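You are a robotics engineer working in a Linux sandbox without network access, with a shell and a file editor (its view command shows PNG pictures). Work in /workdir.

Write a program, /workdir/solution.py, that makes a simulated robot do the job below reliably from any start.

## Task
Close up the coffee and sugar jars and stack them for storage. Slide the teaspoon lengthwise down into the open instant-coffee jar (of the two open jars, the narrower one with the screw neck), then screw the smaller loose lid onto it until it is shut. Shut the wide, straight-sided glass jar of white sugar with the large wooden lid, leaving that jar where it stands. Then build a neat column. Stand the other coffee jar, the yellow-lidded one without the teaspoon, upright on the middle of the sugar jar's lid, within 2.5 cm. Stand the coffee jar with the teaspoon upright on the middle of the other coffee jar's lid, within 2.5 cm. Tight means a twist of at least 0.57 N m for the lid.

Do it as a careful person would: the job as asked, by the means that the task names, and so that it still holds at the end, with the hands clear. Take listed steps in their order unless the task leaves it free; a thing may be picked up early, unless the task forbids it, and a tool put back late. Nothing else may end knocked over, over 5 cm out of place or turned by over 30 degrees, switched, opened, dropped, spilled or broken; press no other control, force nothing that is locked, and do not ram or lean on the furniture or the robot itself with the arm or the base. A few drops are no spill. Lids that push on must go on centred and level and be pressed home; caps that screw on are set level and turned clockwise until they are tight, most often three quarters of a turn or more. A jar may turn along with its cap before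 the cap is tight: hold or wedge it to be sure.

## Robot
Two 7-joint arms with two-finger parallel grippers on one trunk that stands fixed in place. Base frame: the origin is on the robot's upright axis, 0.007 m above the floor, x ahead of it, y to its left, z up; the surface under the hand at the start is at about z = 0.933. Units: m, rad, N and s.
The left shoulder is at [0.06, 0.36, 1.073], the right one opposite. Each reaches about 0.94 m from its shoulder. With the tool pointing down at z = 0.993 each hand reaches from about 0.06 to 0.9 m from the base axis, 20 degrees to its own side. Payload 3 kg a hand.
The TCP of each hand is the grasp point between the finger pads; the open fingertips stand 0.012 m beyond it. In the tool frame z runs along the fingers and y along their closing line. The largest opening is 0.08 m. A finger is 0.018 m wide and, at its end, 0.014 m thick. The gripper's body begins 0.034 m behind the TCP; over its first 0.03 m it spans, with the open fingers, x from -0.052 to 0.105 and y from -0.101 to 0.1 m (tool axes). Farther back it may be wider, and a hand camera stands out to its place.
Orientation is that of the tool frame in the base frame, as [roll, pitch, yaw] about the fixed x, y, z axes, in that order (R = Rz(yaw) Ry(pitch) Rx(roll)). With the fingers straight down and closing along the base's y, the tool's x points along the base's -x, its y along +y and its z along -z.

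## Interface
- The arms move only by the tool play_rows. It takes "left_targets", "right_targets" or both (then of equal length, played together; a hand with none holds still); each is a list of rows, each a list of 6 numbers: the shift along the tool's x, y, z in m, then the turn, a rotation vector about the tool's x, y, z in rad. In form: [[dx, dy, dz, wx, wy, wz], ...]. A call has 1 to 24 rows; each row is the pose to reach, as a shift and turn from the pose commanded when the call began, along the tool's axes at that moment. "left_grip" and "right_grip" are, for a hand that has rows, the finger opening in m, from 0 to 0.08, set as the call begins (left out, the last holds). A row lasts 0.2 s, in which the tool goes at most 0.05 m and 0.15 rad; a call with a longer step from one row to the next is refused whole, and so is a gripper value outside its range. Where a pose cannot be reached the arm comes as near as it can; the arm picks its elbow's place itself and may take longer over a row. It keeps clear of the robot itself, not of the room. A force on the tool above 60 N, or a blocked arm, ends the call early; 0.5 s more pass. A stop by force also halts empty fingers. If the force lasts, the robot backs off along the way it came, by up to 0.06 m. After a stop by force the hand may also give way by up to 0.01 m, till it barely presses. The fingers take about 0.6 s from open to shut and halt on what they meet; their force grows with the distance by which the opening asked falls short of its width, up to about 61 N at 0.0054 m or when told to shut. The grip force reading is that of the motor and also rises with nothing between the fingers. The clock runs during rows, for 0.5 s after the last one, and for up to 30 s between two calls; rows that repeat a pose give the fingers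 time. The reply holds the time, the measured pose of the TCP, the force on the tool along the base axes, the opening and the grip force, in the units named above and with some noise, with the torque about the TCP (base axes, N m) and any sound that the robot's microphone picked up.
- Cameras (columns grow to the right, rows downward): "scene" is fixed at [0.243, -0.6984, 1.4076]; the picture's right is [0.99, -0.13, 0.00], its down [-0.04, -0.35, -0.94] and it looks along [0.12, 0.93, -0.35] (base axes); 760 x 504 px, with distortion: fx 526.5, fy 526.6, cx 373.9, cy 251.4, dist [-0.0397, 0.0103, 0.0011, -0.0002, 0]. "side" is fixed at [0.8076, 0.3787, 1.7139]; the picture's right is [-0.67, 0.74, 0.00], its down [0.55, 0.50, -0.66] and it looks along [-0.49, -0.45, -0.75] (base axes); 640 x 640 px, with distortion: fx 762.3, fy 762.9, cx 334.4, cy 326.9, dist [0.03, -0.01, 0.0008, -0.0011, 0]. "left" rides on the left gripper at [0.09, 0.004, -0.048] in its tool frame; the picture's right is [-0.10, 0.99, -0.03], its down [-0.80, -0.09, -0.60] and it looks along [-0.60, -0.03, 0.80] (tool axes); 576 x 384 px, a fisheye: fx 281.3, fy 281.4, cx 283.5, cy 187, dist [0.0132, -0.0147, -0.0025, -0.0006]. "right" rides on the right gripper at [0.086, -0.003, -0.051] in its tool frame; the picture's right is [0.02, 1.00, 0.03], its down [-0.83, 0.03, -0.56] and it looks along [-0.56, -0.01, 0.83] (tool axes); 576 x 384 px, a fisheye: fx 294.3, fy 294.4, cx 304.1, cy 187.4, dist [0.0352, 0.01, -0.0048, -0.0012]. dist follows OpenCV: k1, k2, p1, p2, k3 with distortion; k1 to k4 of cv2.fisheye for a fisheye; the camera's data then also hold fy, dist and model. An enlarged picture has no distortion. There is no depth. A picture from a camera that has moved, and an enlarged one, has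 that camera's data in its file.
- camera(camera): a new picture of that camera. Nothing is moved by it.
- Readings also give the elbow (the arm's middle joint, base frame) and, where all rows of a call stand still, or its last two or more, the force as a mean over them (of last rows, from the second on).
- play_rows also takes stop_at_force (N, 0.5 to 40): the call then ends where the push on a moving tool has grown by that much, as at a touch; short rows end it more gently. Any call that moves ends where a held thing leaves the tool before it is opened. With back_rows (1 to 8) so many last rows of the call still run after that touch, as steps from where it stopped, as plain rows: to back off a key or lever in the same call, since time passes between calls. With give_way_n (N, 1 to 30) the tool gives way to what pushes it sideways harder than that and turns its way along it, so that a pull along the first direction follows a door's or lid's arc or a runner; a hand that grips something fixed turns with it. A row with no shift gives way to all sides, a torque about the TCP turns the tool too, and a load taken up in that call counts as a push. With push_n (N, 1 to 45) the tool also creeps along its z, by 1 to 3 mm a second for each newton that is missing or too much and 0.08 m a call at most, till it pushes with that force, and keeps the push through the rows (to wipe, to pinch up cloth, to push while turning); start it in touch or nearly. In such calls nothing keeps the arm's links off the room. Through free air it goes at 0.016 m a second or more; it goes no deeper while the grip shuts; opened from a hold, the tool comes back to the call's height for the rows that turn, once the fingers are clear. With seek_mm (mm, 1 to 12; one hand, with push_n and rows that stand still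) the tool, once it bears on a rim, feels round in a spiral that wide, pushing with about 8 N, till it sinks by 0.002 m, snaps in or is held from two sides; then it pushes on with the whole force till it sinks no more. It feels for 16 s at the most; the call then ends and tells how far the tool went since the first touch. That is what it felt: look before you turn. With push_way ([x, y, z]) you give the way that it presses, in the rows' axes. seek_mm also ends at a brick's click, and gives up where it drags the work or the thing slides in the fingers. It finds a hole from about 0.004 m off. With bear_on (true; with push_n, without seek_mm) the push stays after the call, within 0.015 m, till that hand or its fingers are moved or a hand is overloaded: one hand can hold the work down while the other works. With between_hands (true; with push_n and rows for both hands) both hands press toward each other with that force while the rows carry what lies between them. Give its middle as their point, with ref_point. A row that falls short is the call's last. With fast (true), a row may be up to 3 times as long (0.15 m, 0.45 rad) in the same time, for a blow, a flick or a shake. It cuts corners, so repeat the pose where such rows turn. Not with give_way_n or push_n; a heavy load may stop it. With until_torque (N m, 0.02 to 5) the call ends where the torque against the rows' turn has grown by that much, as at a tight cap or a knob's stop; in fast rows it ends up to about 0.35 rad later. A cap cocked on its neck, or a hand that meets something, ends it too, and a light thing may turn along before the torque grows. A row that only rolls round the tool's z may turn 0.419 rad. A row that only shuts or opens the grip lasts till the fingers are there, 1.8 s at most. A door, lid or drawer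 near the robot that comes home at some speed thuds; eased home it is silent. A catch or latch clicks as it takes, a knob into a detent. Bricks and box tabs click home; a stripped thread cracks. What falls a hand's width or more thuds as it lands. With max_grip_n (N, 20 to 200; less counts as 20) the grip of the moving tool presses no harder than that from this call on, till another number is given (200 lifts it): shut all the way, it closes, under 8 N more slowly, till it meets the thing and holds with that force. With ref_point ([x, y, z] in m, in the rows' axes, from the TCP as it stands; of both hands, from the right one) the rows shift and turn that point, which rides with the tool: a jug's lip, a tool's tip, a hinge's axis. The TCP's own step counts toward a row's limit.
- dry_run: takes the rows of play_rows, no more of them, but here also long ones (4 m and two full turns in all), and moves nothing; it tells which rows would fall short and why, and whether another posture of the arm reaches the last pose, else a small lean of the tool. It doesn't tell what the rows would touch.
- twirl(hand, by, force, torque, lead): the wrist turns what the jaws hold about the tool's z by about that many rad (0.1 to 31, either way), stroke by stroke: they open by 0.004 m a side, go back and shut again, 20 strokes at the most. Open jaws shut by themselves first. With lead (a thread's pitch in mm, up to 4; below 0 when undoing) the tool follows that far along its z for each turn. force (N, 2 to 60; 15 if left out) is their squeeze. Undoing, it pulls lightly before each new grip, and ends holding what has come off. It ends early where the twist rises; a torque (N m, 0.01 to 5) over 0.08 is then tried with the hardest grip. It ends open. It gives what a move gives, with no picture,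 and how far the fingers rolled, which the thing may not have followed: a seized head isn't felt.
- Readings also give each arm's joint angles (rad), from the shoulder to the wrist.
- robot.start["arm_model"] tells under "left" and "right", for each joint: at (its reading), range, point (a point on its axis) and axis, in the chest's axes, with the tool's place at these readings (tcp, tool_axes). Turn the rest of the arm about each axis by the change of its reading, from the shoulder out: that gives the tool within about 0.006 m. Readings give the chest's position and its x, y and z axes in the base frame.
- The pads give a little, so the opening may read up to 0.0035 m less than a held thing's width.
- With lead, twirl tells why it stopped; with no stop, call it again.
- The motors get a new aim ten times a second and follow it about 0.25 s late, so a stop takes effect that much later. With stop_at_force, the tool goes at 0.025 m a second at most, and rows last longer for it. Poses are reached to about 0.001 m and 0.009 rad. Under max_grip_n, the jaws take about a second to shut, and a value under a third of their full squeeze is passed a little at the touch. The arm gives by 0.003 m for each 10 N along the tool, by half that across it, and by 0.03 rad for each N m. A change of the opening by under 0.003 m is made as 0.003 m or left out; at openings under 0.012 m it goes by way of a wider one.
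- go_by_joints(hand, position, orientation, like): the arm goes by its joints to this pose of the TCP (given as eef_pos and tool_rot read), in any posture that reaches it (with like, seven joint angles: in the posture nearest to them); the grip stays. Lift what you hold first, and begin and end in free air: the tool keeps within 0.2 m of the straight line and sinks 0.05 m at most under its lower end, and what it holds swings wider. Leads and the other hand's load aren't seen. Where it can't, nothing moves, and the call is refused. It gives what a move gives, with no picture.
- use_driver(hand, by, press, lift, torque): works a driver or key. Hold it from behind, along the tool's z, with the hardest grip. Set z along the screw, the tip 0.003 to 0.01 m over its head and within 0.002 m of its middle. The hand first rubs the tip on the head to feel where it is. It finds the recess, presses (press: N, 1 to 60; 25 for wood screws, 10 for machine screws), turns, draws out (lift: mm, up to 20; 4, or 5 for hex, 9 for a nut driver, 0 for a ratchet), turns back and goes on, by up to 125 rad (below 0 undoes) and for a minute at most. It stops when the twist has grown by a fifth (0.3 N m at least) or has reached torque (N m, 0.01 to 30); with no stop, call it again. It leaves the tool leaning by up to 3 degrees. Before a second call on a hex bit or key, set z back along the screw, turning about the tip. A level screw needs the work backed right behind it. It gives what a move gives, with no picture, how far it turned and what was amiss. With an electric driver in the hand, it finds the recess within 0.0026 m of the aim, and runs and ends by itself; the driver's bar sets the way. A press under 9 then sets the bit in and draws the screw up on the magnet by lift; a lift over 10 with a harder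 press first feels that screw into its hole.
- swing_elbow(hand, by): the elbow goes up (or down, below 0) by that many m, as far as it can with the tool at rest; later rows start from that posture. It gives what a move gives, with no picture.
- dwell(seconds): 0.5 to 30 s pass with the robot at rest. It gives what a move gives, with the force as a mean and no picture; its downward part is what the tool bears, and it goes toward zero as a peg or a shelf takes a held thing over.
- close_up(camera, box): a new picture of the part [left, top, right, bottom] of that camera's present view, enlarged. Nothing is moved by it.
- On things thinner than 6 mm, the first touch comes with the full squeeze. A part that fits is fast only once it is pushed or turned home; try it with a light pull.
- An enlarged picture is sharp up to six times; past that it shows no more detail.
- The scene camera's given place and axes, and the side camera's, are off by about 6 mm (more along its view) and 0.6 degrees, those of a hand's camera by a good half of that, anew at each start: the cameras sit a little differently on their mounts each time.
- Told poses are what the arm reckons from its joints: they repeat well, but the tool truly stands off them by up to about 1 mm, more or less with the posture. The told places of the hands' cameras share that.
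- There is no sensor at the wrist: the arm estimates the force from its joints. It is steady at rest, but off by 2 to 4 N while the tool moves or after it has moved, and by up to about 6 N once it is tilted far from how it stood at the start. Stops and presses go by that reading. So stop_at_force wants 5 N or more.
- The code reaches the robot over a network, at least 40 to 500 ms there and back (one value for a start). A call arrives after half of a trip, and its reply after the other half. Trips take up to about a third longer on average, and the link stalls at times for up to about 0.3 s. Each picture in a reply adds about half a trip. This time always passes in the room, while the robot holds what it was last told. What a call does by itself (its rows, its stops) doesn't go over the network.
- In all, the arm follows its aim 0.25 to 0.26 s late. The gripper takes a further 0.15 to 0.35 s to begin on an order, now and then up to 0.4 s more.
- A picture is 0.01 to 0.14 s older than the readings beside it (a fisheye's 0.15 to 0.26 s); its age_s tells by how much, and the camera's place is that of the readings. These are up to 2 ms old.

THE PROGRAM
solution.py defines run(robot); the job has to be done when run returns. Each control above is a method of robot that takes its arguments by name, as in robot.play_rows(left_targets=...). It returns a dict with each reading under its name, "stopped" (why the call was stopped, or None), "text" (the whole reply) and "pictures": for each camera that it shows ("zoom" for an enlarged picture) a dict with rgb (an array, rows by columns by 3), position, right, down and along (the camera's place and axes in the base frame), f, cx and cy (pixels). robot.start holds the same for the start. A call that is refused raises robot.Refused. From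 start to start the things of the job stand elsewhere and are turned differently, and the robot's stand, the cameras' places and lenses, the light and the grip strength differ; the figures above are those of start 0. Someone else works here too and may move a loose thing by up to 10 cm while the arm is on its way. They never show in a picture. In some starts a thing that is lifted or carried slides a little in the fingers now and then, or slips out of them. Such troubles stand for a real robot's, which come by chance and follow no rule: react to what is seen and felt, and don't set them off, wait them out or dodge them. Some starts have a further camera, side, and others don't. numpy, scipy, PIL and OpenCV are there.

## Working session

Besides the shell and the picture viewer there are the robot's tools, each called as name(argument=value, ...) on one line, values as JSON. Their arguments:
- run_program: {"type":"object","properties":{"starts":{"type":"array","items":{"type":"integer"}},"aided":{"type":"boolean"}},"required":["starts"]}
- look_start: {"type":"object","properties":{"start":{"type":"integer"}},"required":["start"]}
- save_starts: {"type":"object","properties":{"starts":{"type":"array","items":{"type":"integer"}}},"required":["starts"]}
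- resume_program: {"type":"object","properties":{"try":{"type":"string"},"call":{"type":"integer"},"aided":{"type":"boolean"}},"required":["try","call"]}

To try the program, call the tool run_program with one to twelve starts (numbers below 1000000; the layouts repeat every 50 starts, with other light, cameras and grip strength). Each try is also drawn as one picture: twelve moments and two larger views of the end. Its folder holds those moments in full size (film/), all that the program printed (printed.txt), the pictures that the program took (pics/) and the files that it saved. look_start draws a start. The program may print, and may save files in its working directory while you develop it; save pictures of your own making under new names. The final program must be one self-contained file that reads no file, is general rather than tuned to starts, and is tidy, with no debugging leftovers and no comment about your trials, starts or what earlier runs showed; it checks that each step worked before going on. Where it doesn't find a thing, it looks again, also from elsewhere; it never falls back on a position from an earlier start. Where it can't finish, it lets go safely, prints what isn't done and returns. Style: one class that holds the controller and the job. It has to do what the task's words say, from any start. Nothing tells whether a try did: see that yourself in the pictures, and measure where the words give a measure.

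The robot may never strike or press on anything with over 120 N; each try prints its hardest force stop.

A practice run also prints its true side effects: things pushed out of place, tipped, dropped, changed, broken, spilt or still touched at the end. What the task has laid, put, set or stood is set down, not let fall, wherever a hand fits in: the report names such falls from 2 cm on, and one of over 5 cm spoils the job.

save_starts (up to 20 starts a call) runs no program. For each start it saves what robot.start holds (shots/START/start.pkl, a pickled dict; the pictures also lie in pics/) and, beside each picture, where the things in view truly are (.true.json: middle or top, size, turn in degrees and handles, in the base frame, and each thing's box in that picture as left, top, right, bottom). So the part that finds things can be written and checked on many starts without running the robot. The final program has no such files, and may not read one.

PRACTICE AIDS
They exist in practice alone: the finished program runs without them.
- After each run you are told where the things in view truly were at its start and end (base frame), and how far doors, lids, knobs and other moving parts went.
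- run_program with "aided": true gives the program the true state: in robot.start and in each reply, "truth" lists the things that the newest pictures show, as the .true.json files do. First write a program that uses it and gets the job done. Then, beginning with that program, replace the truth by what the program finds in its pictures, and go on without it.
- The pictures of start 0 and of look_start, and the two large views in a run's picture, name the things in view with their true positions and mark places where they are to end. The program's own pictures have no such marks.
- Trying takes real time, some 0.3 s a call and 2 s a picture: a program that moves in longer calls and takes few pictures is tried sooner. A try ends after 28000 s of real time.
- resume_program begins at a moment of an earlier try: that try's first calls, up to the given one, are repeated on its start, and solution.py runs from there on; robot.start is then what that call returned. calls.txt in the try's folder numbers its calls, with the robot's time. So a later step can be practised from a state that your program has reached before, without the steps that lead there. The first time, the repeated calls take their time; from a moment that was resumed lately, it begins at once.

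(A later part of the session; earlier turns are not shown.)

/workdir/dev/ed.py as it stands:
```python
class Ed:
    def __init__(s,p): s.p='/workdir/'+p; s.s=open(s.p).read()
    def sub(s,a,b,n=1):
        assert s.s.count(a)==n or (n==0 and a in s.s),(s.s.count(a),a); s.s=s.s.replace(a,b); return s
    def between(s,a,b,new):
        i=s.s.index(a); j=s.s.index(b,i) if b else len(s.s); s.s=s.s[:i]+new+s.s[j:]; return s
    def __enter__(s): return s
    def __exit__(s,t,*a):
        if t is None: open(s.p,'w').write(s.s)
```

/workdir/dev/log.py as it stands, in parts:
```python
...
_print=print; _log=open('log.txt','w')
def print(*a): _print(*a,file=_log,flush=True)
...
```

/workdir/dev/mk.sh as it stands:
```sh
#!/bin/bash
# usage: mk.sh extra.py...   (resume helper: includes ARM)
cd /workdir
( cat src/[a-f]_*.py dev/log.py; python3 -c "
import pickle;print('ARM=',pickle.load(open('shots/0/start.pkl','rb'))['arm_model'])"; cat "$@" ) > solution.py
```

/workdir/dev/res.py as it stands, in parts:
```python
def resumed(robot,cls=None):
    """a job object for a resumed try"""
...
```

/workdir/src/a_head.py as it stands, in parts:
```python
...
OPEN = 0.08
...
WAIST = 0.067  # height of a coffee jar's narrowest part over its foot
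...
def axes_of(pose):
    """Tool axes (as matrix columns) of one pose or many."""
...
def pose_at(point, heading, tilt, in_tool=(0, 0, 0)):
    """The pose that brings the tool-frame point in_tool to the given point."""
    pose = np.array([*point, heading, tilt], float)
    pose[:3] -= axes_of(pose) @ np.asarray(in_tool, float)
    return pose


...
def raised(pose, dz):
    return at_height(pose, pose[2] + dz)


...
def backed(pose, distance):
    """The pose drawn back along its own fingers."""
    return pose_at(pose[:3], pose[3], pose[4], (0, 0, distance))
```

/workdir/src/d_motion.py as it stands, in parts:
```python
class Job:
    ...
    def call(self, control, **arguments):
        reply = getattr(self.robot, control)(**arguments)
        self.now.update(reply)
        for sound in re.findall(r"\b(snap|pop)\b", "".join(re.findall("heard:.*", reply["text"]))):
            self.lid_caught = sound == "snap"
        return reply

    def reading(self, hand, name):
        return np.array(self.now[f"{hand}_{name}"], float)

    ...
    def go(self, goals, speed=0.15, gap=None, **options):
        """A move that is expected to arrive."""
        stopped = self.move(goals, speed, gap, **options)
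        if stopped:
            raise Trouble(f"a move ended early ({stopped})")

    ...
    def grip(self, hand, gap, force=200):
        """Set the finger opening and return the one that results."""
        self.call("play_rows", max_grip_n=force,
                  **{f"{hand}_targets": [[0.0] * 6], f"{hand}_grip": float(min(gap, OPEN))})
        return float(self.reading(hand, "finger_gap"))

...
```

```bash
cd /workdir && cat dev/seg.sh; dev/seg.sh 056_start236 316 379 | cut -c1-230
```

```text
#!/bin/bash
# seg.sh run from to [grep -v pattern]
sed -n "/^$2 /,/^$3 /p" /workdir/runs/$1/log.txt | grep -v "dwell\|close_${4:+\|$4}" | sed 's/play_r//; s/stopped in //; s/the commanded.*//; s/the force on the tool changed by as much as was asked/touch/' | tr -s ' ' | cut -c1-200
316 742s l [0.3362 0.3442 1.0079] h240 t90 F[ 1.5 -0.2 1.1] Tz -0.25 g 0.0798 
317 746s l [0.302 0.2827 1.0081] h240 t90 F[ 3.9 -0.2 -1.1] Tz -0.61 g 0.0798 
318 748s l [0.302 0.2829 1.008 ] h240 t90 F[ 3.8 -0.4 -0.8] Tz -0.6 g 0.0744 
 ~ spoon [0.296 0.279 1.008] yaw -180 tilt 66 z [0.94 1.075] in l [0. 3. 6.]
 ~ jar [0.299 0.278 1.022] yaw -148 tilt 0 z [0.94 1.103] in l [14. 0. 6.]
 ~ cap [0.299 0.278 1.094] yaw -61 tilt 0 z [1.081 1.107] in l [86. 0. 6.]
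319 750s l [0.3018 0.2828 1.0428] h240 t90 F[ 2.3 -0.3 -2.2] Tz -0.38 g 0.0744 
 ~ spoon [0.296 0.279 1.042] yaw -180 tilt 66 z [0.975 1.11 ] in l [-1. 3. 6.]
 ~ jar [0.299 0.278 1.056] yaw -148 tilt 0 z [0.975 1.138] in l [13. 0. 6.]
 ~ cap [0.299 0.278 1.128] yaw -61 tilt 0 z [1.115 1.142] in l [85. 0. 6.]
320 754s l [0.3015 0.2831 1.3889] h240 t90 F[ 1.5 0.2 -4.5] Tz -0.35 g 0.0744 
 ~ spoon [0.295 0.279 1.388] yaw -180 tilt 66 z [1.321 1.456] in l [-1. 4. 7.]
 ~ jar [0.299 0.279 1.403] yaw -148 tilt 0 z [1.321 1.484] in l [14. 0. 5.]
 ~ cap [0.299 0.279 1.475] yaw -61 tilt 0 z [1.462 1.488] in l [86. 0. 5.]
321 758s l [0.3354 0. 1.389 ] h240 t90 F[ 3.3 1.2 -3.4] Tz -0.35 g 0.0744 
 ~ spoon [ 0.329 -0.004 1.388] yaw -180 tilt 66 z [1.321 1.456] in l [-1. 4. 7.]
 ~ jar [ 0.332 -0.005 1.403] yaw -148 tilt 0 z [1.321 1.484] in l [14. 0. 6.]
 ~ cap [ 0.333 -0.005 1.475] yaw -61 tilt 0 z [1.462 1.488] in l [86. -0. 6.]
322 761s l [ 0.3667 -0.2599 1.3892] h240 t90 F[ 1. -1.8 -3.1] Tz -0.45 g 0.0744 
 ~ spoon [ 0.36 -0.264 1.389] yaw -180 tilt 66 z [1.321 1.456] in l [-0. 4. 7.]
 ~ jar [ 0.364 -0.265 1.403] yaw -148 tilt 0 z [1.321 1.485] in l [14. -0. 6.]
 ~ cap [ 0.364 -0.264 1.475] yaw -61 tilt 0 z [1.462 1.488] in l [86. 0. 5.]
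323 762s l [ 0.367 -0.2592 1.3784] h240 t90 F[ 2.1 1.1 -2.7] Tz -0.31 g 0.0744 
 ~ spoon [ 0.361 -0.263 1.378] yaw -180 tilt 66 z [1.31 1.445] in l [-0. 3. 6.]
 ~ jar [ 0.364 -0.264 1.392] yaw -148 tilt 0 z [1.311 1.474] in l [14. 0. 6.]
 ~ cap [ 0.364 -0.264 1.464] yaw -61 tilt 0 z [1.451 1.477] in l [86. 0. 6.]
324 766s l [ 0.3676 -0.26 1.3601] h240 t90 F[ 0.8 0.8 -3.6] Tz -0.13 g 0.0744 
 ~ spoon [ 0.361 -0.264 1.36 ] yaw -180 tilt 66 z [1.292 1.427] in l [-0. 4. 7.]
 ~ jar [ 0.365 -0.265 1.374] yaw -148 tilt 0 z [1.292 1.456] in l [14. -0. 6.]
 ~ cap [ 0.365 -0.264 1.446] yaw -61 tilt 0 z [1.433 1.459] in l [86. 0. 5.]
325 768s l [ 0.3672 -0.2599 1.3539] h240 t90 F[ 1.3 0.8 -4.3] Tz -0.14 g 0.0744 STOP row 7 (left hand): touch; 
 ~ spoon [ 0.361 -0.264 1.354] yaw -180 tilt 66 z [1.286 1.421] in l [0. 3. 7.]
 ~ wood [ 0.364 -0.264 1.107] yaw -94 tilt 0 z [1.094 1.12 ]
 ~ jar [ 0.364 -0.264 1.368] yaw -148 tilt 0 z [1.286 1.449] in l [14. 1. 5.]
 ~ full [ 0.364 -0.264 1.201] yaw 154 tilt 0 z [1.12 1.283]
 ~ cap [ 0.364 -0.264 1.44 ] yaw -61 tilt 0 z [1.427 1.453] in l [86. 1. 5.]
326 769s l [ 0.3671 -0.2599 1.354 ] h240 t90 F[ 0.9 1.5 -1.1] Tz -0.09 g 0.0801 
 ~ spoon [ 0.358 -0.263 1.353] yaw 179 tilt 66 z [1.286 1.421] in l [-1. 6. 7.]
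 ~ jar [ 0.362 -0.263 1.368] yaw -149 tilt 0 z [1.286 1.449] in l [14. 3. 5.]
 ~ cap [ 0.362 -0.264 1.44 ] yaw -61 tilt 0 z [1.427 1.453] in l [86. 2. 6.]
327 772s l [ 0.4018 -0.1993 1.3541] h240 t90 F[ 2.2 -0.8 0.9] Tz -0.38 g 0.0801 
 moved 327 jar [ 7. 15. 0.] yaw -18 tilt 0 hands [0.08, 0.36]
 ~ spoon [ 0.366 -0.247 1.353] yaw 162 tilt 66 z [1.286 1.421] in l [-1. 7. 59.]
 ~ jar [ 0.369 -0.248 1.368] yaw -167 tilt 0 z [1.286 1.449] in l [14. 4. 59.]
 ~ cap [ 0.369 -0.248 1.44 ] yaw -80 tilt 0 z [1.427 1.453] in l [86. 4. 59.]
 plan leave the column: best 5.56 ok 4/12 cpu 77
328 775s l [ 0.3643 -0.0442 1.3543] h240 t90 F[ 2.5 -1.2 1. ] Tz -0.47 g 0.0801 
 plan look at the table: best 1.34 ok 28/192 cpu 77
 plan park an arm: best 0.48 ok 4/4 cpu 77
329 779s go_by_ l [0.3601 0.5005 1.3909] h209 t0 F[ 1.5 -0.8 0. ] Tz 0.06 g 0.0801 
330 783s go_by_ r [ 0.323 -0.2393 1.5682] h330 t23 F[ 1.4 -0.8 1. ] Tz 0.01 g 0.0801 
 fit jar [ 5.5 16.3 0. ] q 0.63
 plan leave the column: best 0.45 ok 5/12 cpu 77
333 788s r [ 0.2543 -0.4558 1.5683] h330 t23 F[-1.7 -0.3 1.1] Tz -0.05 g 0.0801 
 plan look at the table: best 2.15 ok 29/192 cpu 77
334 790s go_by_ r [ 0.327 -0.2718 1.5678] h390 t23 F[ 0.3 0.1 -0.4] Tz 0.09 g 0.0801 
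 fit jar [-0.7 0. 0. ] q 0.64
 located jar 0.6 -0.2 0.8
 plan leave the column: best 1.48 ok 6/12 cpu 77
337 795s r [ 0.1741 -0.3744 1.5678] h30 t23 F[0.5 0.9 0.5] Tz 0.03 g 0.0801 
 plan look at the table: best 0.60 ok 29/192 cpu 77
338 798s go_by_ r [ 0.3271 -0.2712 1.5677] h30 t23 F[ 0.2 -1.2 0.3] Tz 0.15 g 0.0801 
 fit jar [-0.3 0. 0. ] q 0.64
 plan leave the column: best 1.47 ok 6/12 cpu 77
341 803s r [ 0.1743 -0.3741 1.5678] h30 t23 F[ 0. 0.4 -0.5] Tz 0.04 g 0.0801 
 plan look at the table: best 2.22 ok 29/192 cpu 78
342 806s go_by_ r [ 0.329 -0.2228 1.5679] h-30 t23 F[ 0. -0.8 -1.8] Tz 0.07 g 0.0801 
 fit jar [0.2 0. 0. ] q 0.64
 located jar 0.5 -0.2 0.8
 plan leave the column: best 0.45 ok 5/12 cpu 78
345 812s r [ 0.2547 -0.4548 1.5682] h330 t23 F[-0.7 0.3 -0.2] Tz 0.02 g 0.0801 
 plan reach the open coffee jar: best 1.36 ok 178/600 cpu 81
 plan park an arm: best 0.79 ok 3/4 cpu 81
346 817s go_by_ r [ 0.3036 -0.4848 1.4984] h245 t10 F[-1.2 0.3 -0.1] Tz 0.23 g 0.0801 
347 820s go_by_ r [ 0.3003 -0.6202 1.3909] h151 t0 F[ 1.4 -0.4 -0.2] Tz 0.21 g 0.0801 
348 822s go_by_ l [0.5422 0.1539 1.4118] h220 t21 F[ 2.2 0. -0.1] Tz -0.25 g 0.0801 
349 825s go_by_ l [ 0.4063 -0.1831 1.5033] h240 t90 F[ 1.8 0.5 -0.6] Tz -0.4 g 0.0801 
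350 826s l [ 0.4069 -0.1835 1.5029] h240 t90 F[2. 0.2 0.7] Tz -0.43 g 0.0801 
 fit jar [1.2 1. 0. ] q 0.71
 there? 352 jar True [1.2 1. 0. ] q 0.71 true err 0.5 -0.2 0.8
353 832s l [ 0.4076 -0.1829 1.428 ] h240 t90 F[2.9 0.3 0.7] Tz -0.38 g 0.0801 
354 836s l [ 0.4074 -0.1829 1.3537] h240 t90 F[3.1 0.4 0.1] Tz -0.44 g 0.0801 
355 840s l [ 0.3722 -0.2438 1.3538] h240 t90 F[2.5 0.5 1.2] Tz -0.39 g 0.0801 
356 842s l [ 0.3723 -0.2438 1.3539] h240 t90 F[2.3 0.6 1.3] Tz -0.37 g 0.0723 
357 844s l [ 0.3722 -0.244 1.3889] h240 t90 F[ 2.7 -0.2 -4.2] Tz -0.55 g 0.0723 
 ~ spoon [ 0.366 -0.247 1.388] yaw 162 tilt 66 z [1.321 1.456] in l [-1. 4. 6.]
 ~ jar [ 0.369 -0.248 1.403] yaw -167 tilt 0 z [1.321 1.484] in l [14. 1. 5.]
 ~ cap [ 0.369 -0.248 1.475] yaw -80 tilt 0 z [1.462 1.488] in l [86. 1. 5.]
358 845s l [ 0.3722 -0.2439 1.3888] h240 t90 F[ 2.7 -0.2 -4.3] Tz -0.54 g 0.0723 
359 846s l [ 0.3669 -0.2593 1.3892] h240 t90 F[ 2.3 1. -2.9] Tz -0.42 g 0.0723 
 ~ spoon [ 0.361 -0.262 1.389] yaw 162 tilt 66 z [1.321 1.456] in l [-0. 4. 5.]
 ~ jar [ 0.364 -0.264 1.403] yaw -167 tilt 0 z [1.322 1.485] in l [14. 0. 6.]
 ~ cap [ 0.364 -0.264 1.475] yaw -79 tilt 0 z [1.462 1.488] in l [86. 0. 6.]
360 848s l [ 0.3668 -0.2602 1.3789] h240 t90 F[ 2.8 -0.8 -3.8] Tz -0.53 g 0.0723 
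 ~ spoon [ 0.361 -0.263 1.378] yaw 162 tilt 66 z [1.311 1.446] in l [-1. 4. 5.]
 ~ jar [ 0.364 -0.264 1.393] yaw -167 tilt 0 z [1.311 1.474] in l [14. 1. 5.]
 ~ cap [ 0.364 -0.264 1.465] yaw -80 tilt 0 z [1.452 1.478] in l [86. 1. 5.]
361 851s l [ 0.3668 -0.2605 1.3605] h240 t90 F[ 2.3 -1.2 -4.7] Tz -0.37 g 0.0723 
 ~ spoon [ 0.361 -0.263 1.36 ] yaw 162 tilt 66 z [1.293 1.427] in l [-1. 4. 5.]
 ~ jar [ 0.364 -0.265 1.374] yaw -167 tilt 0 z [1.293 1.456] in l [14. 0. 5.]
 ~ cap [ 0.364 -0.265 1.446] yaw -80 tilt 0 z [1.433 1.459] in l [86. 0. 5.]
362 854s l [ 0.3674 -0.26 1.3539] h240 t90 F[ 1.8 1. -3.4] Tz -0.32 g 0.0723 STOP row 7 (left hand): touch; 
 ~ spoon [ 0.361 -0.263 1.353] yaw 162 tilt 66 z [1.286 1.421] in l [-1. 4. 6.]
 ~ jar [ 0.364 -0.264 1.368] yaw -167 tilt 0 z [1.286 1.449] in l [14. 1. 5.]
 ~ cap [ 0.364 -0.264 1.44 ] yaw -80 tilt 0 z [1.427 1.453] in l [86. 1. 5.]
363 855s l [ 0.3672 -0.26 1.3544] h240 t90 F[1.3 1.5 0.6] Tz -0.27 g 0.0801 
364 858s l [ 0.4018 -0.1992 1.3545] h240 t90 F[1.6 0.8 0.4] Tz -0.22 g 0.0801 
 plan leave the column: best 5.56 ok 4/12 cpu 81
365 861s l [ 0.3639 -0.0443 1.3537] h240 t90 F[ 2.7 -1.1 0.1] Tz -0.5 g 0.0801 
 plan look at the table: best 1.34 ok 28/192 cpu 81
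 plan park an arm: best 0.47 ok 4/4 cpu 81
366 863s go_by_ l [0.4351 0.1867 1.336 ] h222 t36 F[ 1.5 -1.1 0.7] Tz -0.28 g 0.0801 
367 865s go_by_ l [0.3593 0.5002 1.3906] h209 t-0 F[ 0.3 -1.4 0.1] Tz 0.0 g 0.0801 
368 869s go_by_ r [ 0.3242 -0.2395 1.5672] h330 t23 F[ 2. -0.6 -1.5] Tz 0.11 g 0.0801 
 fit jar [0.4 0. 0. ] q 0.65
 plan leave the column: best 0.45 ok 5/12 cpu 81
371 875s r [ 0.2542 -0.4553 1.5675] h330 t23 F[-0.3 -0.3 1. ] Tz 0.04 g 0.0801 
 plan look at the table: best 2.16 ok 28/192 cpu 82
372 877s go_by_ r [ 0.3222 -0.287 1.5681] h390 t23 F[0.2 0.2 1.6] Tz -0.03 g 0.0801 
 fit jar [-0.5 0.4 0. ] q 0.64
 located jar 0.5 -0.3 0.7
 plan leave the column: best 1.47 ok 6/12 cpu 82
375 882s r [ 0.1742 -0.3746 1.5675] h30 t23 F[0.9 0.8 2.1] Tz 0.13 g 0.0801 
 plan park an arm: best 0.79 ok 3/4 cpu 82
376 885s go_by_ r [ 0.2925 -0.4279 1.5027] h-89 t2 F[-0.8 -0.9 -0.6] Tz 0.07 g 0.0801 
377 888s go_by_ r [ 0.3007 -0.6196 1.3909] h-209 t0 F[ 0.4 -2.6 1. ] Tz 0.18 g 0.0801 
The job is done.
378 0s camera 
379 0s camera 
```

```bash
cd /workdir && dev/seg.sh 056_start238 283 300 | cut -c1-260
```

```text
283 556s l [0.3803 0.3248 1.014 ] h240 t90 F[-6.1 1.4 2.9] Tz 0.53 g 0.0798 
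284 558s l [0.3804 0.3248 1.014 ] h240 t90 F[-6.1 1.5 2.9] Tz 0.54 g 0.0745 
285 559s l [0.3805 0.3249 1.0488] h240 t90 F[-6.7 0. -2.3] Tz 0.37 g 0.0745 
 ~ spoon [0.38 0.323 1.048] yaw 37 tilt 66 z [0.981 1.115] in l [-1. -1. 2.]
 ~ jar [0.378 0.32 1.063] yaw -115 tilt 0 z [0.981 1.144] in l [14. -0. 5.]
 ~ cap [0.378 0.32 1.135] yaw -66 tilt 0 z [1.122 1.148] in l [86. -0. 6.]
286 563s l [0.3806 0.325 1.3948] h240 t90 F[-6.7 0.7 -1.4] Tz 0.49 g 0.0745 
 ~ spoon [0.38 0.323 1.395] yaw 37 tilt 66 z [1.328 1.462] in l [ 0. -0. 2.]
 ~ jar [0.378 0.32 1.409] yaw -115 tilt 0 z [1.327 1.49 ] in l [14. -0. 6.]
 ~ cap [0.378 0.32 1.481] yaw -66 tilt 0 z [1.468 1.494] in l [86. -0. 6.]
287 566s l [0.4632 0.08 1.3952] h240 t90 F[-6.1 0.5 -1.6] Tz 0.5 g 0.0745 
 ~ spoon [0.462 0.078 1.395] yaw 37 tilt 66 z [1.328 1.462] in l [-0. 0. 2.]
 ~ jar [0.46 0.076 1.409] yaw -115 tilt 0 z [1.328 1.491] in l [14. 1. 5.]
 ~ cap [0.46 0.076 1.481] yaw -66 tilt 0 z [1.468 1.494] in l [86. 1. 5.]
288 569s l [ 0.5456 -0.1639 1.3951] h240 t90 F[-7. 0.3 -1.5] Tz 0.6 g 0.0745 
 ~ spoon [ 0.545 -0.165 1.396] yaw 37 tilt 66 z [1.329 1.463] in l [ 1. -0. 1.]
 ~ jar [ 0.543 -0.168 1.41 ] yaw -115 tilt 0 z [1.328 1.491] in l [15. 0. 5.]
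 ~ cap [ 0.543 -0.168 1.482] yaw -66 tilt 0 z [1.469 1.495] in l [87. 0. 5.]
289 570s l [ 0.5459 -0.164 1.3844] h240 t90 F[-6.9 1.5 -0.9] Tz 0.81 g 0.0745 
 ~ spoon [ 0.546 -0.165 1.385] yaw 37 tilt 66 z [1.318 1.452] in l [ 1. -1. 1.]
 ~ jar [ 0.544 -0.168 1.399] yaw -115 tilt 0 z [1.318 1.481] in l [15. -0. 4.]
 ~ cap [ 0.544 -0.168 1.471] yaw -66 tilt 0 z [1.458 1.484] in l [87. -0. 4.]
290 573s l [ 0.5462 -0.1639 1.3655] h240 t90 F[-6.5 1. -1.5] Tz 0.7 g 0.0745 
 ~ spoon [ 0.546 -0.165 1.366] yaw 37 tilt 66 z [1.299 1.433] in l [ 1. -0. 1.]
 ~ jar [ 0.544 -0.168 1.38 ] yaw -115 tilt 0 z [1.299 1.462] in l [15. -0. 5.]
 ~ cap [ 0.544 -0.168 1.452] yaw -66 tilt 0 z [1.439 1.465] in l [87. -0. 4.]
 291 heard: pop
291 575s l [ 0.5458 -0.1642 1.359 ] h240 t90 F[-6.5 0.6 -1.1] Tz 0.66 g 0.0745 STOP row 8 (left hand): touch; 
 ~ spoon [ 0.545 -0.165 1.359] yaw 38 tilt 66 z [1.292 1.426] in l [0. 0. 1.]
 ~ jar [ 0.543 -0.168 1.374] yaw -115 tilt 0 z [1.292 1.455] in l [15. 1. 5.]
 ~ full [ 0.543 -0.168 1.207] yaw -112 tilt 0 z [1.126 1.289]
 ~ cap [ 0.543 -0.168 1.446] yaw -66 tilt 0 z [1.433 1.459] in l [87. 1. 4.]
292 576s l [ 0.5457 -0.1642 1.3593] h240 t90 F[-6.1 0.7 2.2] Tz 0.61 g 0.0801 ['heard: snap']
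 ~ spoon [ 0.545 -0.165 1.359] yaw 37 tilt 66 z [1.292 1.426] in l [-0. 0. 1.]
293 579s l [ 0.5806 -0.1031 1.3599] h240 t90 F[-5.3 0. 2.5] Tz 0.38 g 0.0801 
 plan leave the column: best 5.36 ok 3/12 cpu 31
294 582s l [0.5424 0.0524 1.3599] h240 t90 F[-5.8 -0.2 1.4] Tz 0.53 g 0.0801 
 plan look at the table: best 6.23 ok 7/192 cpu 31
 plan park an arm: best 0.44 ok 4/4 cpu 31
295 585s go_by_ l [0.3596 0.5001 1.3973] h209 t-0 F[-0.3 0.4 -1.1] Tz 0.04 g 0.0801 
296 587s go_by_ r [ 0.4719 -0.2035 1.5615] h210 t-34 F[-0.9 0.5 1.6] Tz -0.07 g 0.0801 
 fit jar [0.5 0. 0. ] q 0.77
 plan leave the column: best 2.31 ok 5/12 cpu 31
299 590s r [ 0.4329 -0.3585 1.5617] h210 t-35 F[-1.6 1.1 0.2] Tz -0.12 g 0.0801 
 plan look at the table: best 7.51 ok 7/192 cpu 31
300 592s go_by_ r [ 0.4973 -0.2388 1.5823] h240 t-47 F[-0.4 0.7 2. ] Tz -0.09 g 0.0801 
```

```bash
cd /workdir && cat dev/t_waist.py | head -30; cat > dev/t_rel.py <<'E'
import glob,re,numpy as np
rows=[]
for f in sorted(glob.glob('runs/05[0-9]*/log.txt')):
    L=open(f).read().split('\n'); st={}; last={}
    ev=[]
    for l in L:
        m=re.match(r'(\d+) \d+s play_r (\w) \[(.*?)\] h(-?\d+) t(-?\d+) F\[(.*?)\] Tz \S+ g ([\d.]+)',l)
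        if m and '|' not in l: ev.append(dict(n=int(m[1]),h=m[2],p=np.array(m[3].split(),float),hd=int(m[4]),t=int(m[5]),g=float(m[7]),st=dict(st)))
        m=re.match(r'\s+~ (jar|full) \[(.*?)\] yaw (-?\d+)',l)
        if m:
            st[m[1]]=np.r_[np.array(m[2].split(),float),int(m[3])]
            if ev: ev[-1]['st']=dict(st)
    for a,b,c in zip(ev,ev[1:],ev[2:]):
        if abs(b['t'])>85 and a['g']<0.078 and b['g']>0.078 and a['g']>0.06 and a['n']+1==b['n']:
            k=min(a['st'],key=lambda k:np.linalg.norm(a['st'][k][:3]-a['p']))
            print(f[5:-8],b['n'],k,'gap %.1f'%(a['g']*1e3),'relyaw %3d'%((a['st'][k][3]-a['hd'])%180),'open %.0f'%(1e3*np.linalg.norm((b['st'][k]-a['st'][k])[:2])),'back %.0f'%(1e3*np.linalg.norm((c['st'][k]-b['st'][k])[:2])),'g %.1f %.1f'%(b['g']*1e3,c['g']*1e3))
E
python dev/t_rel.py | sort -k3,3 -k7,7n
```

```text
exec(open('/workdir/dev/t_room.py').read().split("if __name__=='__main__':\n  for")[0])
def rep(j,name,foot):
    o=j.jar_grasps(name,foot); c,_=j.weigh(o,OPEN,(name,))
    w=np.array([list(p.values())[0][2][4]>1.5 for p,_ in o]); i=np.flatnonzero(w)[c[w].argmin()]; (h,p),=o[i][0].items()
    return f'{name} waist {min(c[w].min(),99):4.1f} {h[0]} {np.degrees(p[2][3]):3.0f} {p[5][3]-p[2][3]:4.1f} top {min(c[~w].min()-6,99):4.1f}'
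for s in map(int,sys.argv[1:]):
    j=setup(s); t=time.time(); j.things.pop('spoon'); j.things.pop('cap',0)
    j.looks['jar']='full'; j.things['jar']=j.free_spots('jar')[0]; j.things['wood']=j.top_of('sugar')-[0,0,0.009]
    a=rep(j,'full',j.top_of('wood')); j.things['full']=j.top_of('wood')
    print(s,a,'|',rep(j,'jar',j.top_of('full')),'%.0fs'%(time.time()-t),flush=True)
050_start80 357 full gap 73.3 relyaw  23 open 0 back 0 g 78.2 78.2
056_start313 319 full gap 74.2 relyaw  31 open 0 back 0 g 80.1 80.1
056_start85 274 full gap 74.1 relyaw  34 open 0 back 0 g 80.1 80.1
056_start69 278 full gap 72.8 relyaw  42 open 0 back 0 g 80.1 80.1
056_start223 247 full gap 73.1 relyaw  49 open 0 back 0 g 80.0 80.0
050_start82 270 full gap 73.5 relyaw  51 open 0 back 0 g 78.5 78.5
050_start86 286 full gap 74.5 relyaw  54 open 0 back 0 g 80.1 80.1
056_start236 280 full gap 74.1 relyaw  54 open 1 back 0 g 80.1 80.1
056_start230 281 full gap 74.6 relyaw  61 open 0 back 0 g 80.0 80.0
050_start80 321 full gap 73.3 relyaw  63 open 2 back 0 g 78.5 78.5
056_start312 276 full gap 73.7 relyaw  67 open 1 back 0 g 80.0 80.0
050_start88 263 full gap 73.6 relyaw  98 open 0 back 0 g 78.6 78.6
056_start238 245 full gap 73.8 relyaw  98 open 0 back 0 g 80.1 80.1
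050_start84 252 full gap 73.7 relyaw 114 open 0 back 0 g 78.8 78.8
050_start79 337 full gap 77.1 relyaw 135 open 0 back 0 g 80.0 80.0
056_start129 255 full gap 72.1 relyaw 136 open 1 back 0 g 79.9 79.9
056_start204 266 full gap 74.2 relyaw 142 open 0 back 0 g 79.9 79.9
056_start304 271 full gap 73.7 relyaw 142 open 0 back 0 g 80.1 80.1
050_start87 276 full gap 74.1 relyaw 174 open 0 back 0 g 79.1 79.1
050_start79 384 jar gap 74.2 relyaw   1 open 0 back 0 g 79.2 79.2
056_start204 311 jar gap 74.5 relyaw   1 open 1 back 0 g 79.9 79.9
056_start230 327 jar gap 74.4 relyaw   2 open 1 back 0 g 80.0 80.0
056_start304 316 jar gap 73.3 relyaw   4 open 3 back 1 g 80.1 80.1
056_start238 292 jar gap 74.5 relyaw   5 open 0 back 0 g 80.1 80.1
056_start85 319 jar gap 73.2 relyaw  34 open 3 back 1 g 80.1 80.1
050_start87 362 jar gap 73.3 relyaw  38 open 0 back 0 g 78.2 78.2
050_start84 299 jar gap 77.5 relyaw  42 open 0 back 0 g 79.9 79.9
050_start124 332 jar gap 76.2 relyaw  43 open 0 back 0 g 80.0 80.0
050_start83 120 jar gap 73.7 relyaw  65 open 0 back 0 g 78.8 78.8
056_start223 295 jar gap 72.5 relyaw  73 open 0 back 0 g 80.0 80.0
050_start83 405 jar gap 77.0 relyaw  75 open 0 back 0 g 80.0 80.0
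050_start83 327 jar gap 77.0 relyaw  78 open 0 back 0 g 80.0 80.0
050_start81 121 jar gap 73.6 relyaw  99 open 1 back 0 g 78.7 78.7
050_start124 374 jar gap 77.2 relyaw 104 open 0 back 0 g 80.0 80.0
050_start83 366 jar gap 76.4 relyaw 105 open 0 back 0 g 80.0 80.0
056_start221 336 jar gap 71.4 relyaw 105 open 1 back 0 g 80.1 80.1
050_start78 298 jar gap 74.0 relyaw 117 open 1 back 0 g 79.1 79.1
056_start236 363 jar gap 72.3 relyaw 133 open 0 back 0 g 80.1 80.1
050_start86 331 jar gap 74.5 relyaw 145 open 0 back 0 g 80.1 80.1
056_start129 303 jar gap 74.2 relyaw 151 open 3 back 0 g 79.9 79.9
056_start236 326 jar gap 74.4 relyaw 152 open 2 back 17 g 80.1 80.1
050_start82 318 jar gap 73.3 relyaw 160 open 0 back 0 g 78.3 78.3
056_start69 328 jar gap 72.5 relyaw 162 open 0 back 0 g 80.1 80.1
056_start312 322 jar gap 71.9 relyaw 163 open 0 back 0 g 80.0 80.0
056_start313 369 jar gap 72.4 relyaw 163 open 0 back 0 g 80.1 80.1
050_start80 405 jar gap 77.2 relyaw 169 open 0 back 0 g 79.9 79.9
050_start88 311 jar gap 73.9 relyaw 176 open 0 back 0 g 78.9 78.9
```

```bash
cd /workdir && cat dev/res.py dev/r12.py; sed -n 70,100p dev/log.py; grep -n "^31[5-8]" runs/056_start236/calls.txt | cut -c1-200
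```

```text
def resumed(robot,cls=None):
    """a job object for a resumed try"""
    robot.start['arm_model']=ARM
    st=dict(robot.start); st.update(robot.dwell(seconds=0.5)); pics={}; truth=[]
    for c in ('scene','left','right'):
        r=robot.camera(camera=c); pics.update(r['pictures']); truth=r.get('truth')
    st['pictures']=pics; st['truth']=truth; robot.start.update(st)
    return (cls or Seeing)(robot)
class Late(Seeing):
    def take_stock(s): pass
    def stow_spoon(s): pass
    def set_cap(s): pass
    def screw_cap(s): pass
    def tighten_cap(s): pass
    def shut_sugar(s):
        if s.on_table('wood'): super().shut_sugar()
    def seize(s,hand,name,*a):
        if name in('jar','full'):
            for c in ('scene','side'):
                with contextlib.suppress(s.robot.Refused): s.call('camera',camera=c)
        super().seize(hand,name,*a); say('  seize',s.n,name,hand,np.degrees(s.aim[hand][3:]).round(),s.reading(hand,'finger_gap'))
def run(robot):
    j=resumed(robot,Late)
    j.table=j.tr['sugar'][5]; j.doubt[12,12]=0.0006**2
    del j.looks['spoon'],j.looks['cap']; j.looks['jar']='full'
    j.place('sugar',np.r_[j.tr['sugar'][:2],j.table])
    if j.tr['wood'][5]>j.table+0.1: j.place('wood',j.top_of('sugar')-[0,0,0.009]); j.lid_caught=True
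    j.survey()
    if j.things['full'][1]>j.things['jar'][1]: j.things['full'],j.things['jar']=j.things['jar'],j.things['full']
    j.run(); j.report()
        print(s.n,f"{rep.get('t',0):.0f}s",control[:6],txt,('STOP '+rep['stopped'][:150]) if rep['stopped'] else '',extra or '')
        if rep['stopped'] and 'limit' in rep['stopped']: print('   joints',[r(h,'joint angles') for h in hs])
        s.track(rep)
        return rep
315:315 737.7 s play_rows
316:316 741.8 s play_rows
317:317 745.9 s play_rows
318:318 747.9 s play_rows
```

```bash
cd /workdir && cat > dev/r13.py <<'E'
def run(robot):
    j=resumed(robot); j.KEEP=False; h='left'; rng=np.random.default_rng(1)
    j.table=T=j.tr['sugar'][5]
    k=min(('jar','full'),key=lambda k:np.linalg.norm(j.tr[k][:3]-j.reading(h,'eef_pos')))
    res={}; hd=j.aim[h][3]
    for i in range(75):
        F=(200,35,22)[i%3]
        p=pose_at([*j.tr[k][:2],T+WAIST+rng.uniform(-.0015,.0015)],hd+rng.uniform(-.3,.3),np.pi/2,(0,rng.uniform(-.0007,.0007),0.005+rng.uniform(-.001,.001)))
        j.go({h:p},0.05); g=j.grip(h,0,F); j.go({h:raised(p,0.004)},0.02); j.go({h:raised(p,-0.001)},0.02)
        a=j.tr[k].copy(); j.grip(h,OPEN); b=j.tr[k].copy(); j.go({h:backed(p,0.012)},0.04); c=j.tr[k].copy()
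        res.setdefault(F,[]).append('%.1f:%.0f/%.0f'%(g*1e3,1e3*np.linalg.norm((b-a)[:2]),1e3*np.linalg.norm((c-b)[:2])))
    for F,r in res.items(): _print(F,*r)
say=print
E
dev/mk.sh dev/seeing.py dev/res.py dev/r13.py
```

```text
(no output)
```

resume_program(try="056_start236", call=317, aided=true)

```text
start 236: the program crashed; ended at 749 s after 4 calls; force stops 0; side effects: the hand isn't clear of coffee jar; picture: runs/057_start236/film.png
truly, at the start (base frame, m): teaspoon middle [0.224, 0.199, 0.948], turned 113.0 degrees; coffee jar top [0.272, 0.021, 0.944], turned -84.0 degrees; coffee jar middle [0.272, 0.021, 1.022], turned -84.0 degrees; glass storage jar middle [0.364, -0.264, 1.022], turned 16.0 degrees; coffee jar middle [0.503, -0.036, 1.022], turned -126.0 degrees; lid middle [0.275, -0.106, 0.953], turned -95.0 degrees; lid middle [0.503, -0.036, 1.094], turned -126.0 degrees; spray bottle trigger middle [0.702, -0.434, 1.166], turned to -0.0 degrees (shut 0.0, open 20.0); spray bottle middle [0.714, -0.47, 1.076], turned -71.0 degrees; saucer middle [0.565, -0.315, 0.951], turned -139.0 degrees; lid middle [0.487, 0.246, 0.953], turned -86.0 degrees
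truly, at the end (base frame, m): teaspoon middle [0.295, 0.279, 1.008], turned 180.0 degrees; coffee jar middle [0.299, 0.279, 1.022], turned -149.0 degrees; glass storage jar middle [0.364, -0.264, 1.022], turned 16.0 degrees; coffee jar middle [0.364, -0.264, 1.202], turned 154.0 degrees; lid middle [0.364, -0.264, 1.108], turned -94.0 degrees; lid middle [0.364, -0.264, 1.274], turned 154.0 degrees; lid middle [0.299, 0.279, 1.094], turned -61.0 degrees; badly stained scouring sponge middle [0.635, 0.459, 0.961]; enamel mug middle [0.361, -0.491, 0.98], turned -112.0 degrees
truly, parts that move: spray bottle trigger turns from 0 (shut) to 20 (open) degrees: -0 at the start, -0 to -0 on the way, -0 at the end
Traceback (most recent call last):
  File "solution.py", line 1673, in run
    k=min(('jar','full'),key=lambda k:np.linalg.norm(j.tr[k][:3]-j.reading(h,'eef_pos')))
  File "solution.py", line 1673, in <lambda>
    k=min(('jar','full'),key=lambda k:np.linalg.norm(j.tr[k][:3]-j.reading(h,'eef_pos')))
                                                     ~~~~^^^
KeyError: 'jar'
```

```bash
cd /workdir && python - <<'E'
import sys; sys.path.insert(0,'dev')
from ed import Ed
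with Ed('dev/r13.py') as e:
    e.sub("    k=min(('jar','full'),key=lambda k:np.linalg.norm(j.tr[k][:3]-j.reading(h,'eef_pos')))\n",
          "    j.call('camera',camera='left')\n    pos=lambda: np.array(min((t['centre'] for t in j.now['truth'] if t['name']=='coffee jar' and 'centre' in t),key=lambda c:c[2]))\n")
    e.sub("j.tr[k][:2]","pos()[:2]")
    e.sub("j.tr[k].copy()","pos()",3)
E
dev/mk.sh dev/seeing.py dev/res.py dev/r13.py
```

```text
(no output)
```

resume_program(try="056_start236", call=317, aided=true)

```text
start 236: the program ran to its end; ended at 1493 s after 455 calls; force stops 0; side effects: the hand isn't clear of coffee jar; picture: runs/058_start236/film.png
truly, at the start (base frame, m): teaspoon middle [0.224, 0.199, 0.948], turned 113.0 degrees; coffee jar top [0.272, 0.021, 0.944], turned -84.0 degrees; coffee jar middle [0.272, 0.021, 1.022], turned -84.0 degrees; glass storage jar middle [0.364, -0.264, 1.022], turned 16.0 degrees; coffee jar middle [0.503, -0.036, 1.022], turned -126.0 degrees; lid middle [0.275, -0.106, 0.953], turned -95.0 degrees; lid middle [0.503, -0.036, 1.094], turned -126.0 degrees; spray bottle trigger middle [0.702, -0.434, 1.166], turned to -0.0 degrees (shut 0.0, open 20.0); spray bottle middle [0.714, -0.47, 1.076], turned -71.0 degrees; saucer middle [0.565, -0.315, 0.951], turned -139.0 degrees; lid middle [0.487, 0.246, 0.953], turned -86.0 degrees
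truly, at the end (base frame, m): coffee jar top [0.302, 0.335, 0.944], turned -129.0 degrees; coffee jar middle [0.302, 0.335, 1.022], turned -129.0 degrees; glass storage jar middle [0.364, -0.264, 1.022], turned 16.0 degrees; coffee jar middle [0.364, -0.264, 1.202], turned 154.0 degrees; lid middle [0.364, -0.264, 1.108], turned -94.0 degrees; lid middle [0.364, -0.264, 1.274], turned 154.0 degrees; lid middle [0.302, 0.335, 1.094], turned -42.0 degrees; badly stained scouring sponge middle [0.635, 0.459, 0.961]; lightly stained scouring sponge middle [0.651, 0.613, 0.961]; enamel mug middle [0.361, -0.491, 0.98], turned -112.0 degrees
truly, parts that move: spray bottle trigger turns from 0 (shut) to 20 (open) degrees: -0 at the start, -0 to -0 on the way, -0 at the end
200 71.8:0/0 72.8:4/6 72.3:0/0 72.8:4/7 73.1:0/0 73.3:0/0 73.1:0/0 74.1:0/0 71.5:0/0 74.1:0/0 73.6:0/0 73.6:0/0 73.1:0/0 72.5:4/8 73.3:1/0 72.0:0/0 72.8:0/0 73.3:0/0 73.3:3/11 73.3:0/0 73.1:0/0 71.8:0/0 73.8:0/0 72.3:0/0 72.0:0/0
35 73.8:0/0 73.6:0/0 72.8:0/0 73.8:0/0 73.3:0/0 74.1:0/0 74.1:0/0 73.6:0/0 73.1:0/0 73.3:0/0 73.3:0/0 74.1:0/0 74.1:0/0 73.6:0/0 72.0:0/0 72.0:0/0 72.5:0/0 74.1:0/0 73.3:3/7 73.8:0/0 73.6:0/0 73.6:0/0 74.1:0/0 73.8:0/0 73.6:0/0
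22 72.5:0/0 74.6:0/0 72.0:0/0 72.5:0/0 74.4:0/0 74.6:0/0 74.6:0/0 74.1:0/0 73.8:0/0 73.1:0/0 73.8:0/0 72.3:0/0 73.8:0/0 72.8:0/0 72.3:0/0 73.8:3/6 73.6:0/0 73.6:0/0 73.6:3/7 73.8:0/0 72.5:0/0 73.8:0/0 73.6:0/0 72.8:0/0 72.3:0/0
```

```bash
cd /workdir && cat > dev/r13.py <<'E'
def run(robot):
    j=resumed(robot); j.KEEP=False; h='left'; rng=np.random.default_rng(2)
    j.table=T=j.tr['sugar'][5]
    j.call('camera',camera='left')
    def pos():
        t=min((t for t in j.now['truth'] if t['name']=='coffee jar' and 'centre' in t),key=lambda t:t['centre'][2]); return np.r_[t['centre'],t['yaw'],t['tilt']]
    out=open('rel.txt','w'); hd=j.aim[h][3]; home=pos()[:2]
    D=lambda a,b: 1e3*np.linalg.norm((b-a)[:2])
    for i in range(260):
        F=200; dz=rng.uniform(-.008,.008); off=rng.uniform(0.004,0.0105)
        p=pose_at([*pos()[:2],T+WAIST+dz],hd+rng.uniform(-.3,.3),np.pi/2,(0,0,off))
        j.go({h:p},0.08); g=j.grip(h,0,F); p[:2]+=0.3*(home-pos()[:2]); j.go({h:raised(p,0.003)},0.04); j.go({h:raised(p,-0.001)},0.04)
        a=pos(); j.grip(h,OPEN); b=pos(); man=''
        if D(a,b)>1.9:
            man=rng.choice(['down','regrip','tilt','side'])
            if man=='down': j.go({h:raised(p,-0.008)},0.02); man+=' %s'%j.reading(h,'contact_force'); p=raised(p,-.008)
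            if man=='regrip': j.grip(h,0,20); j.grip(h,OPEN)
            if man=='tilt': j.go({h:p-[0,0,0,0,-0.08]},0.04); j.go({h:p},0.04)
            if man=='side':
                for s in (1,-1,0): j.go({h:pose_at(p[:3],p[3],p[4],(0,s*0.002,0))},0.1)
        b2=pos(); j.go({h:backed(p,0.012)},0.04); c=pos()
        _print(i,'%.1f %.1f %.1f %.0f'%(dz*1e3,off*1e3,g*1e3,(a[3]-np.degrees(p[3]))%360),'%.0f %.0f %.0f'%(D(a,b),D(b,b2),D(b2,c)),'%.0f'%(1e3*(b-a)[:3]@axes_of(p)[:,1]),man,file=out,flush=True)
say=print
E
dev/mk.sh dev/seeing.py dev/res.py dev/r13.py
```

```text
(no output)
```

resume_program(try="056_start236", call=317, aided=true)

```text
start 236: the program ran to its end; ended at 3190 s after 1629 calls; force stops 0; side effects: the hand isn't clear of coffee jar; picture: runs/059_start236/film.png
truly, at the start (base frame, m): teaspoon middle [0.224, 0.199, 0.948], turned 113.0 degrees; coffee jar top [0.272, 0.021, 0.944], turned -84.0 degrees; coffee jar middle [0.272, 0.021, 1.022], turned -84.0 degrees; glass storage jar middle [0.364, -0.264, 1.022], turned 16.0 degrees; coffee jar middle [0.503, -0.036, 1.022], turned -126.0 degrees; lid middle [0.275, -0.106, 0.953], turned -95.0 degrees; lid middle [0.503, -0.036, 1.094], turned -126.0 degrees; spray bottle trigger middle [0.702, -0.434, 1.166], turned to -0.0 degrees (shut 0.0, open 20.0); spray bottle middle [0.714, -0.47, 1.076], turned -71.0 degrees; saucer middle [0.565, -0.315, 0.951], turned -139.0 degrees; lid middle [0.487, 0.246, 0.953], turned -86.0 degrees
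truly, at the end (base frame, m): coffee jar top [0.297, 0.278, 0.944], turned -150.0 degrees; coffee jar middle [0.297, 0.278, 1.022], turned -150.0 degrees; glass storage jar middle [0.364, -0.264, 1.022], turned 16.0 degrees; coffee jar middle [0.364, -0.264, 1.202], turned 154.0 degrees; lid middle [0.364, -0.264, 1.108], turned -94.0 degrees; lid middle [0.364, -0.264, 1.274], turned 154.0 degrees; lid middle [0.297, 0.278, 1.094], turned -63.0 degrees; badly stained scouring sponge middle [0.635, 0.459, 0.961]; enamel mug middle [0.361, -0.491, 0.98], turned -112.0 degrees
truly, parts that move: spray bottle trigger turns from 0 (shut) to 20 (open) degrees: -0 at the start, -0 to -0 on the way, -0 at the end
```

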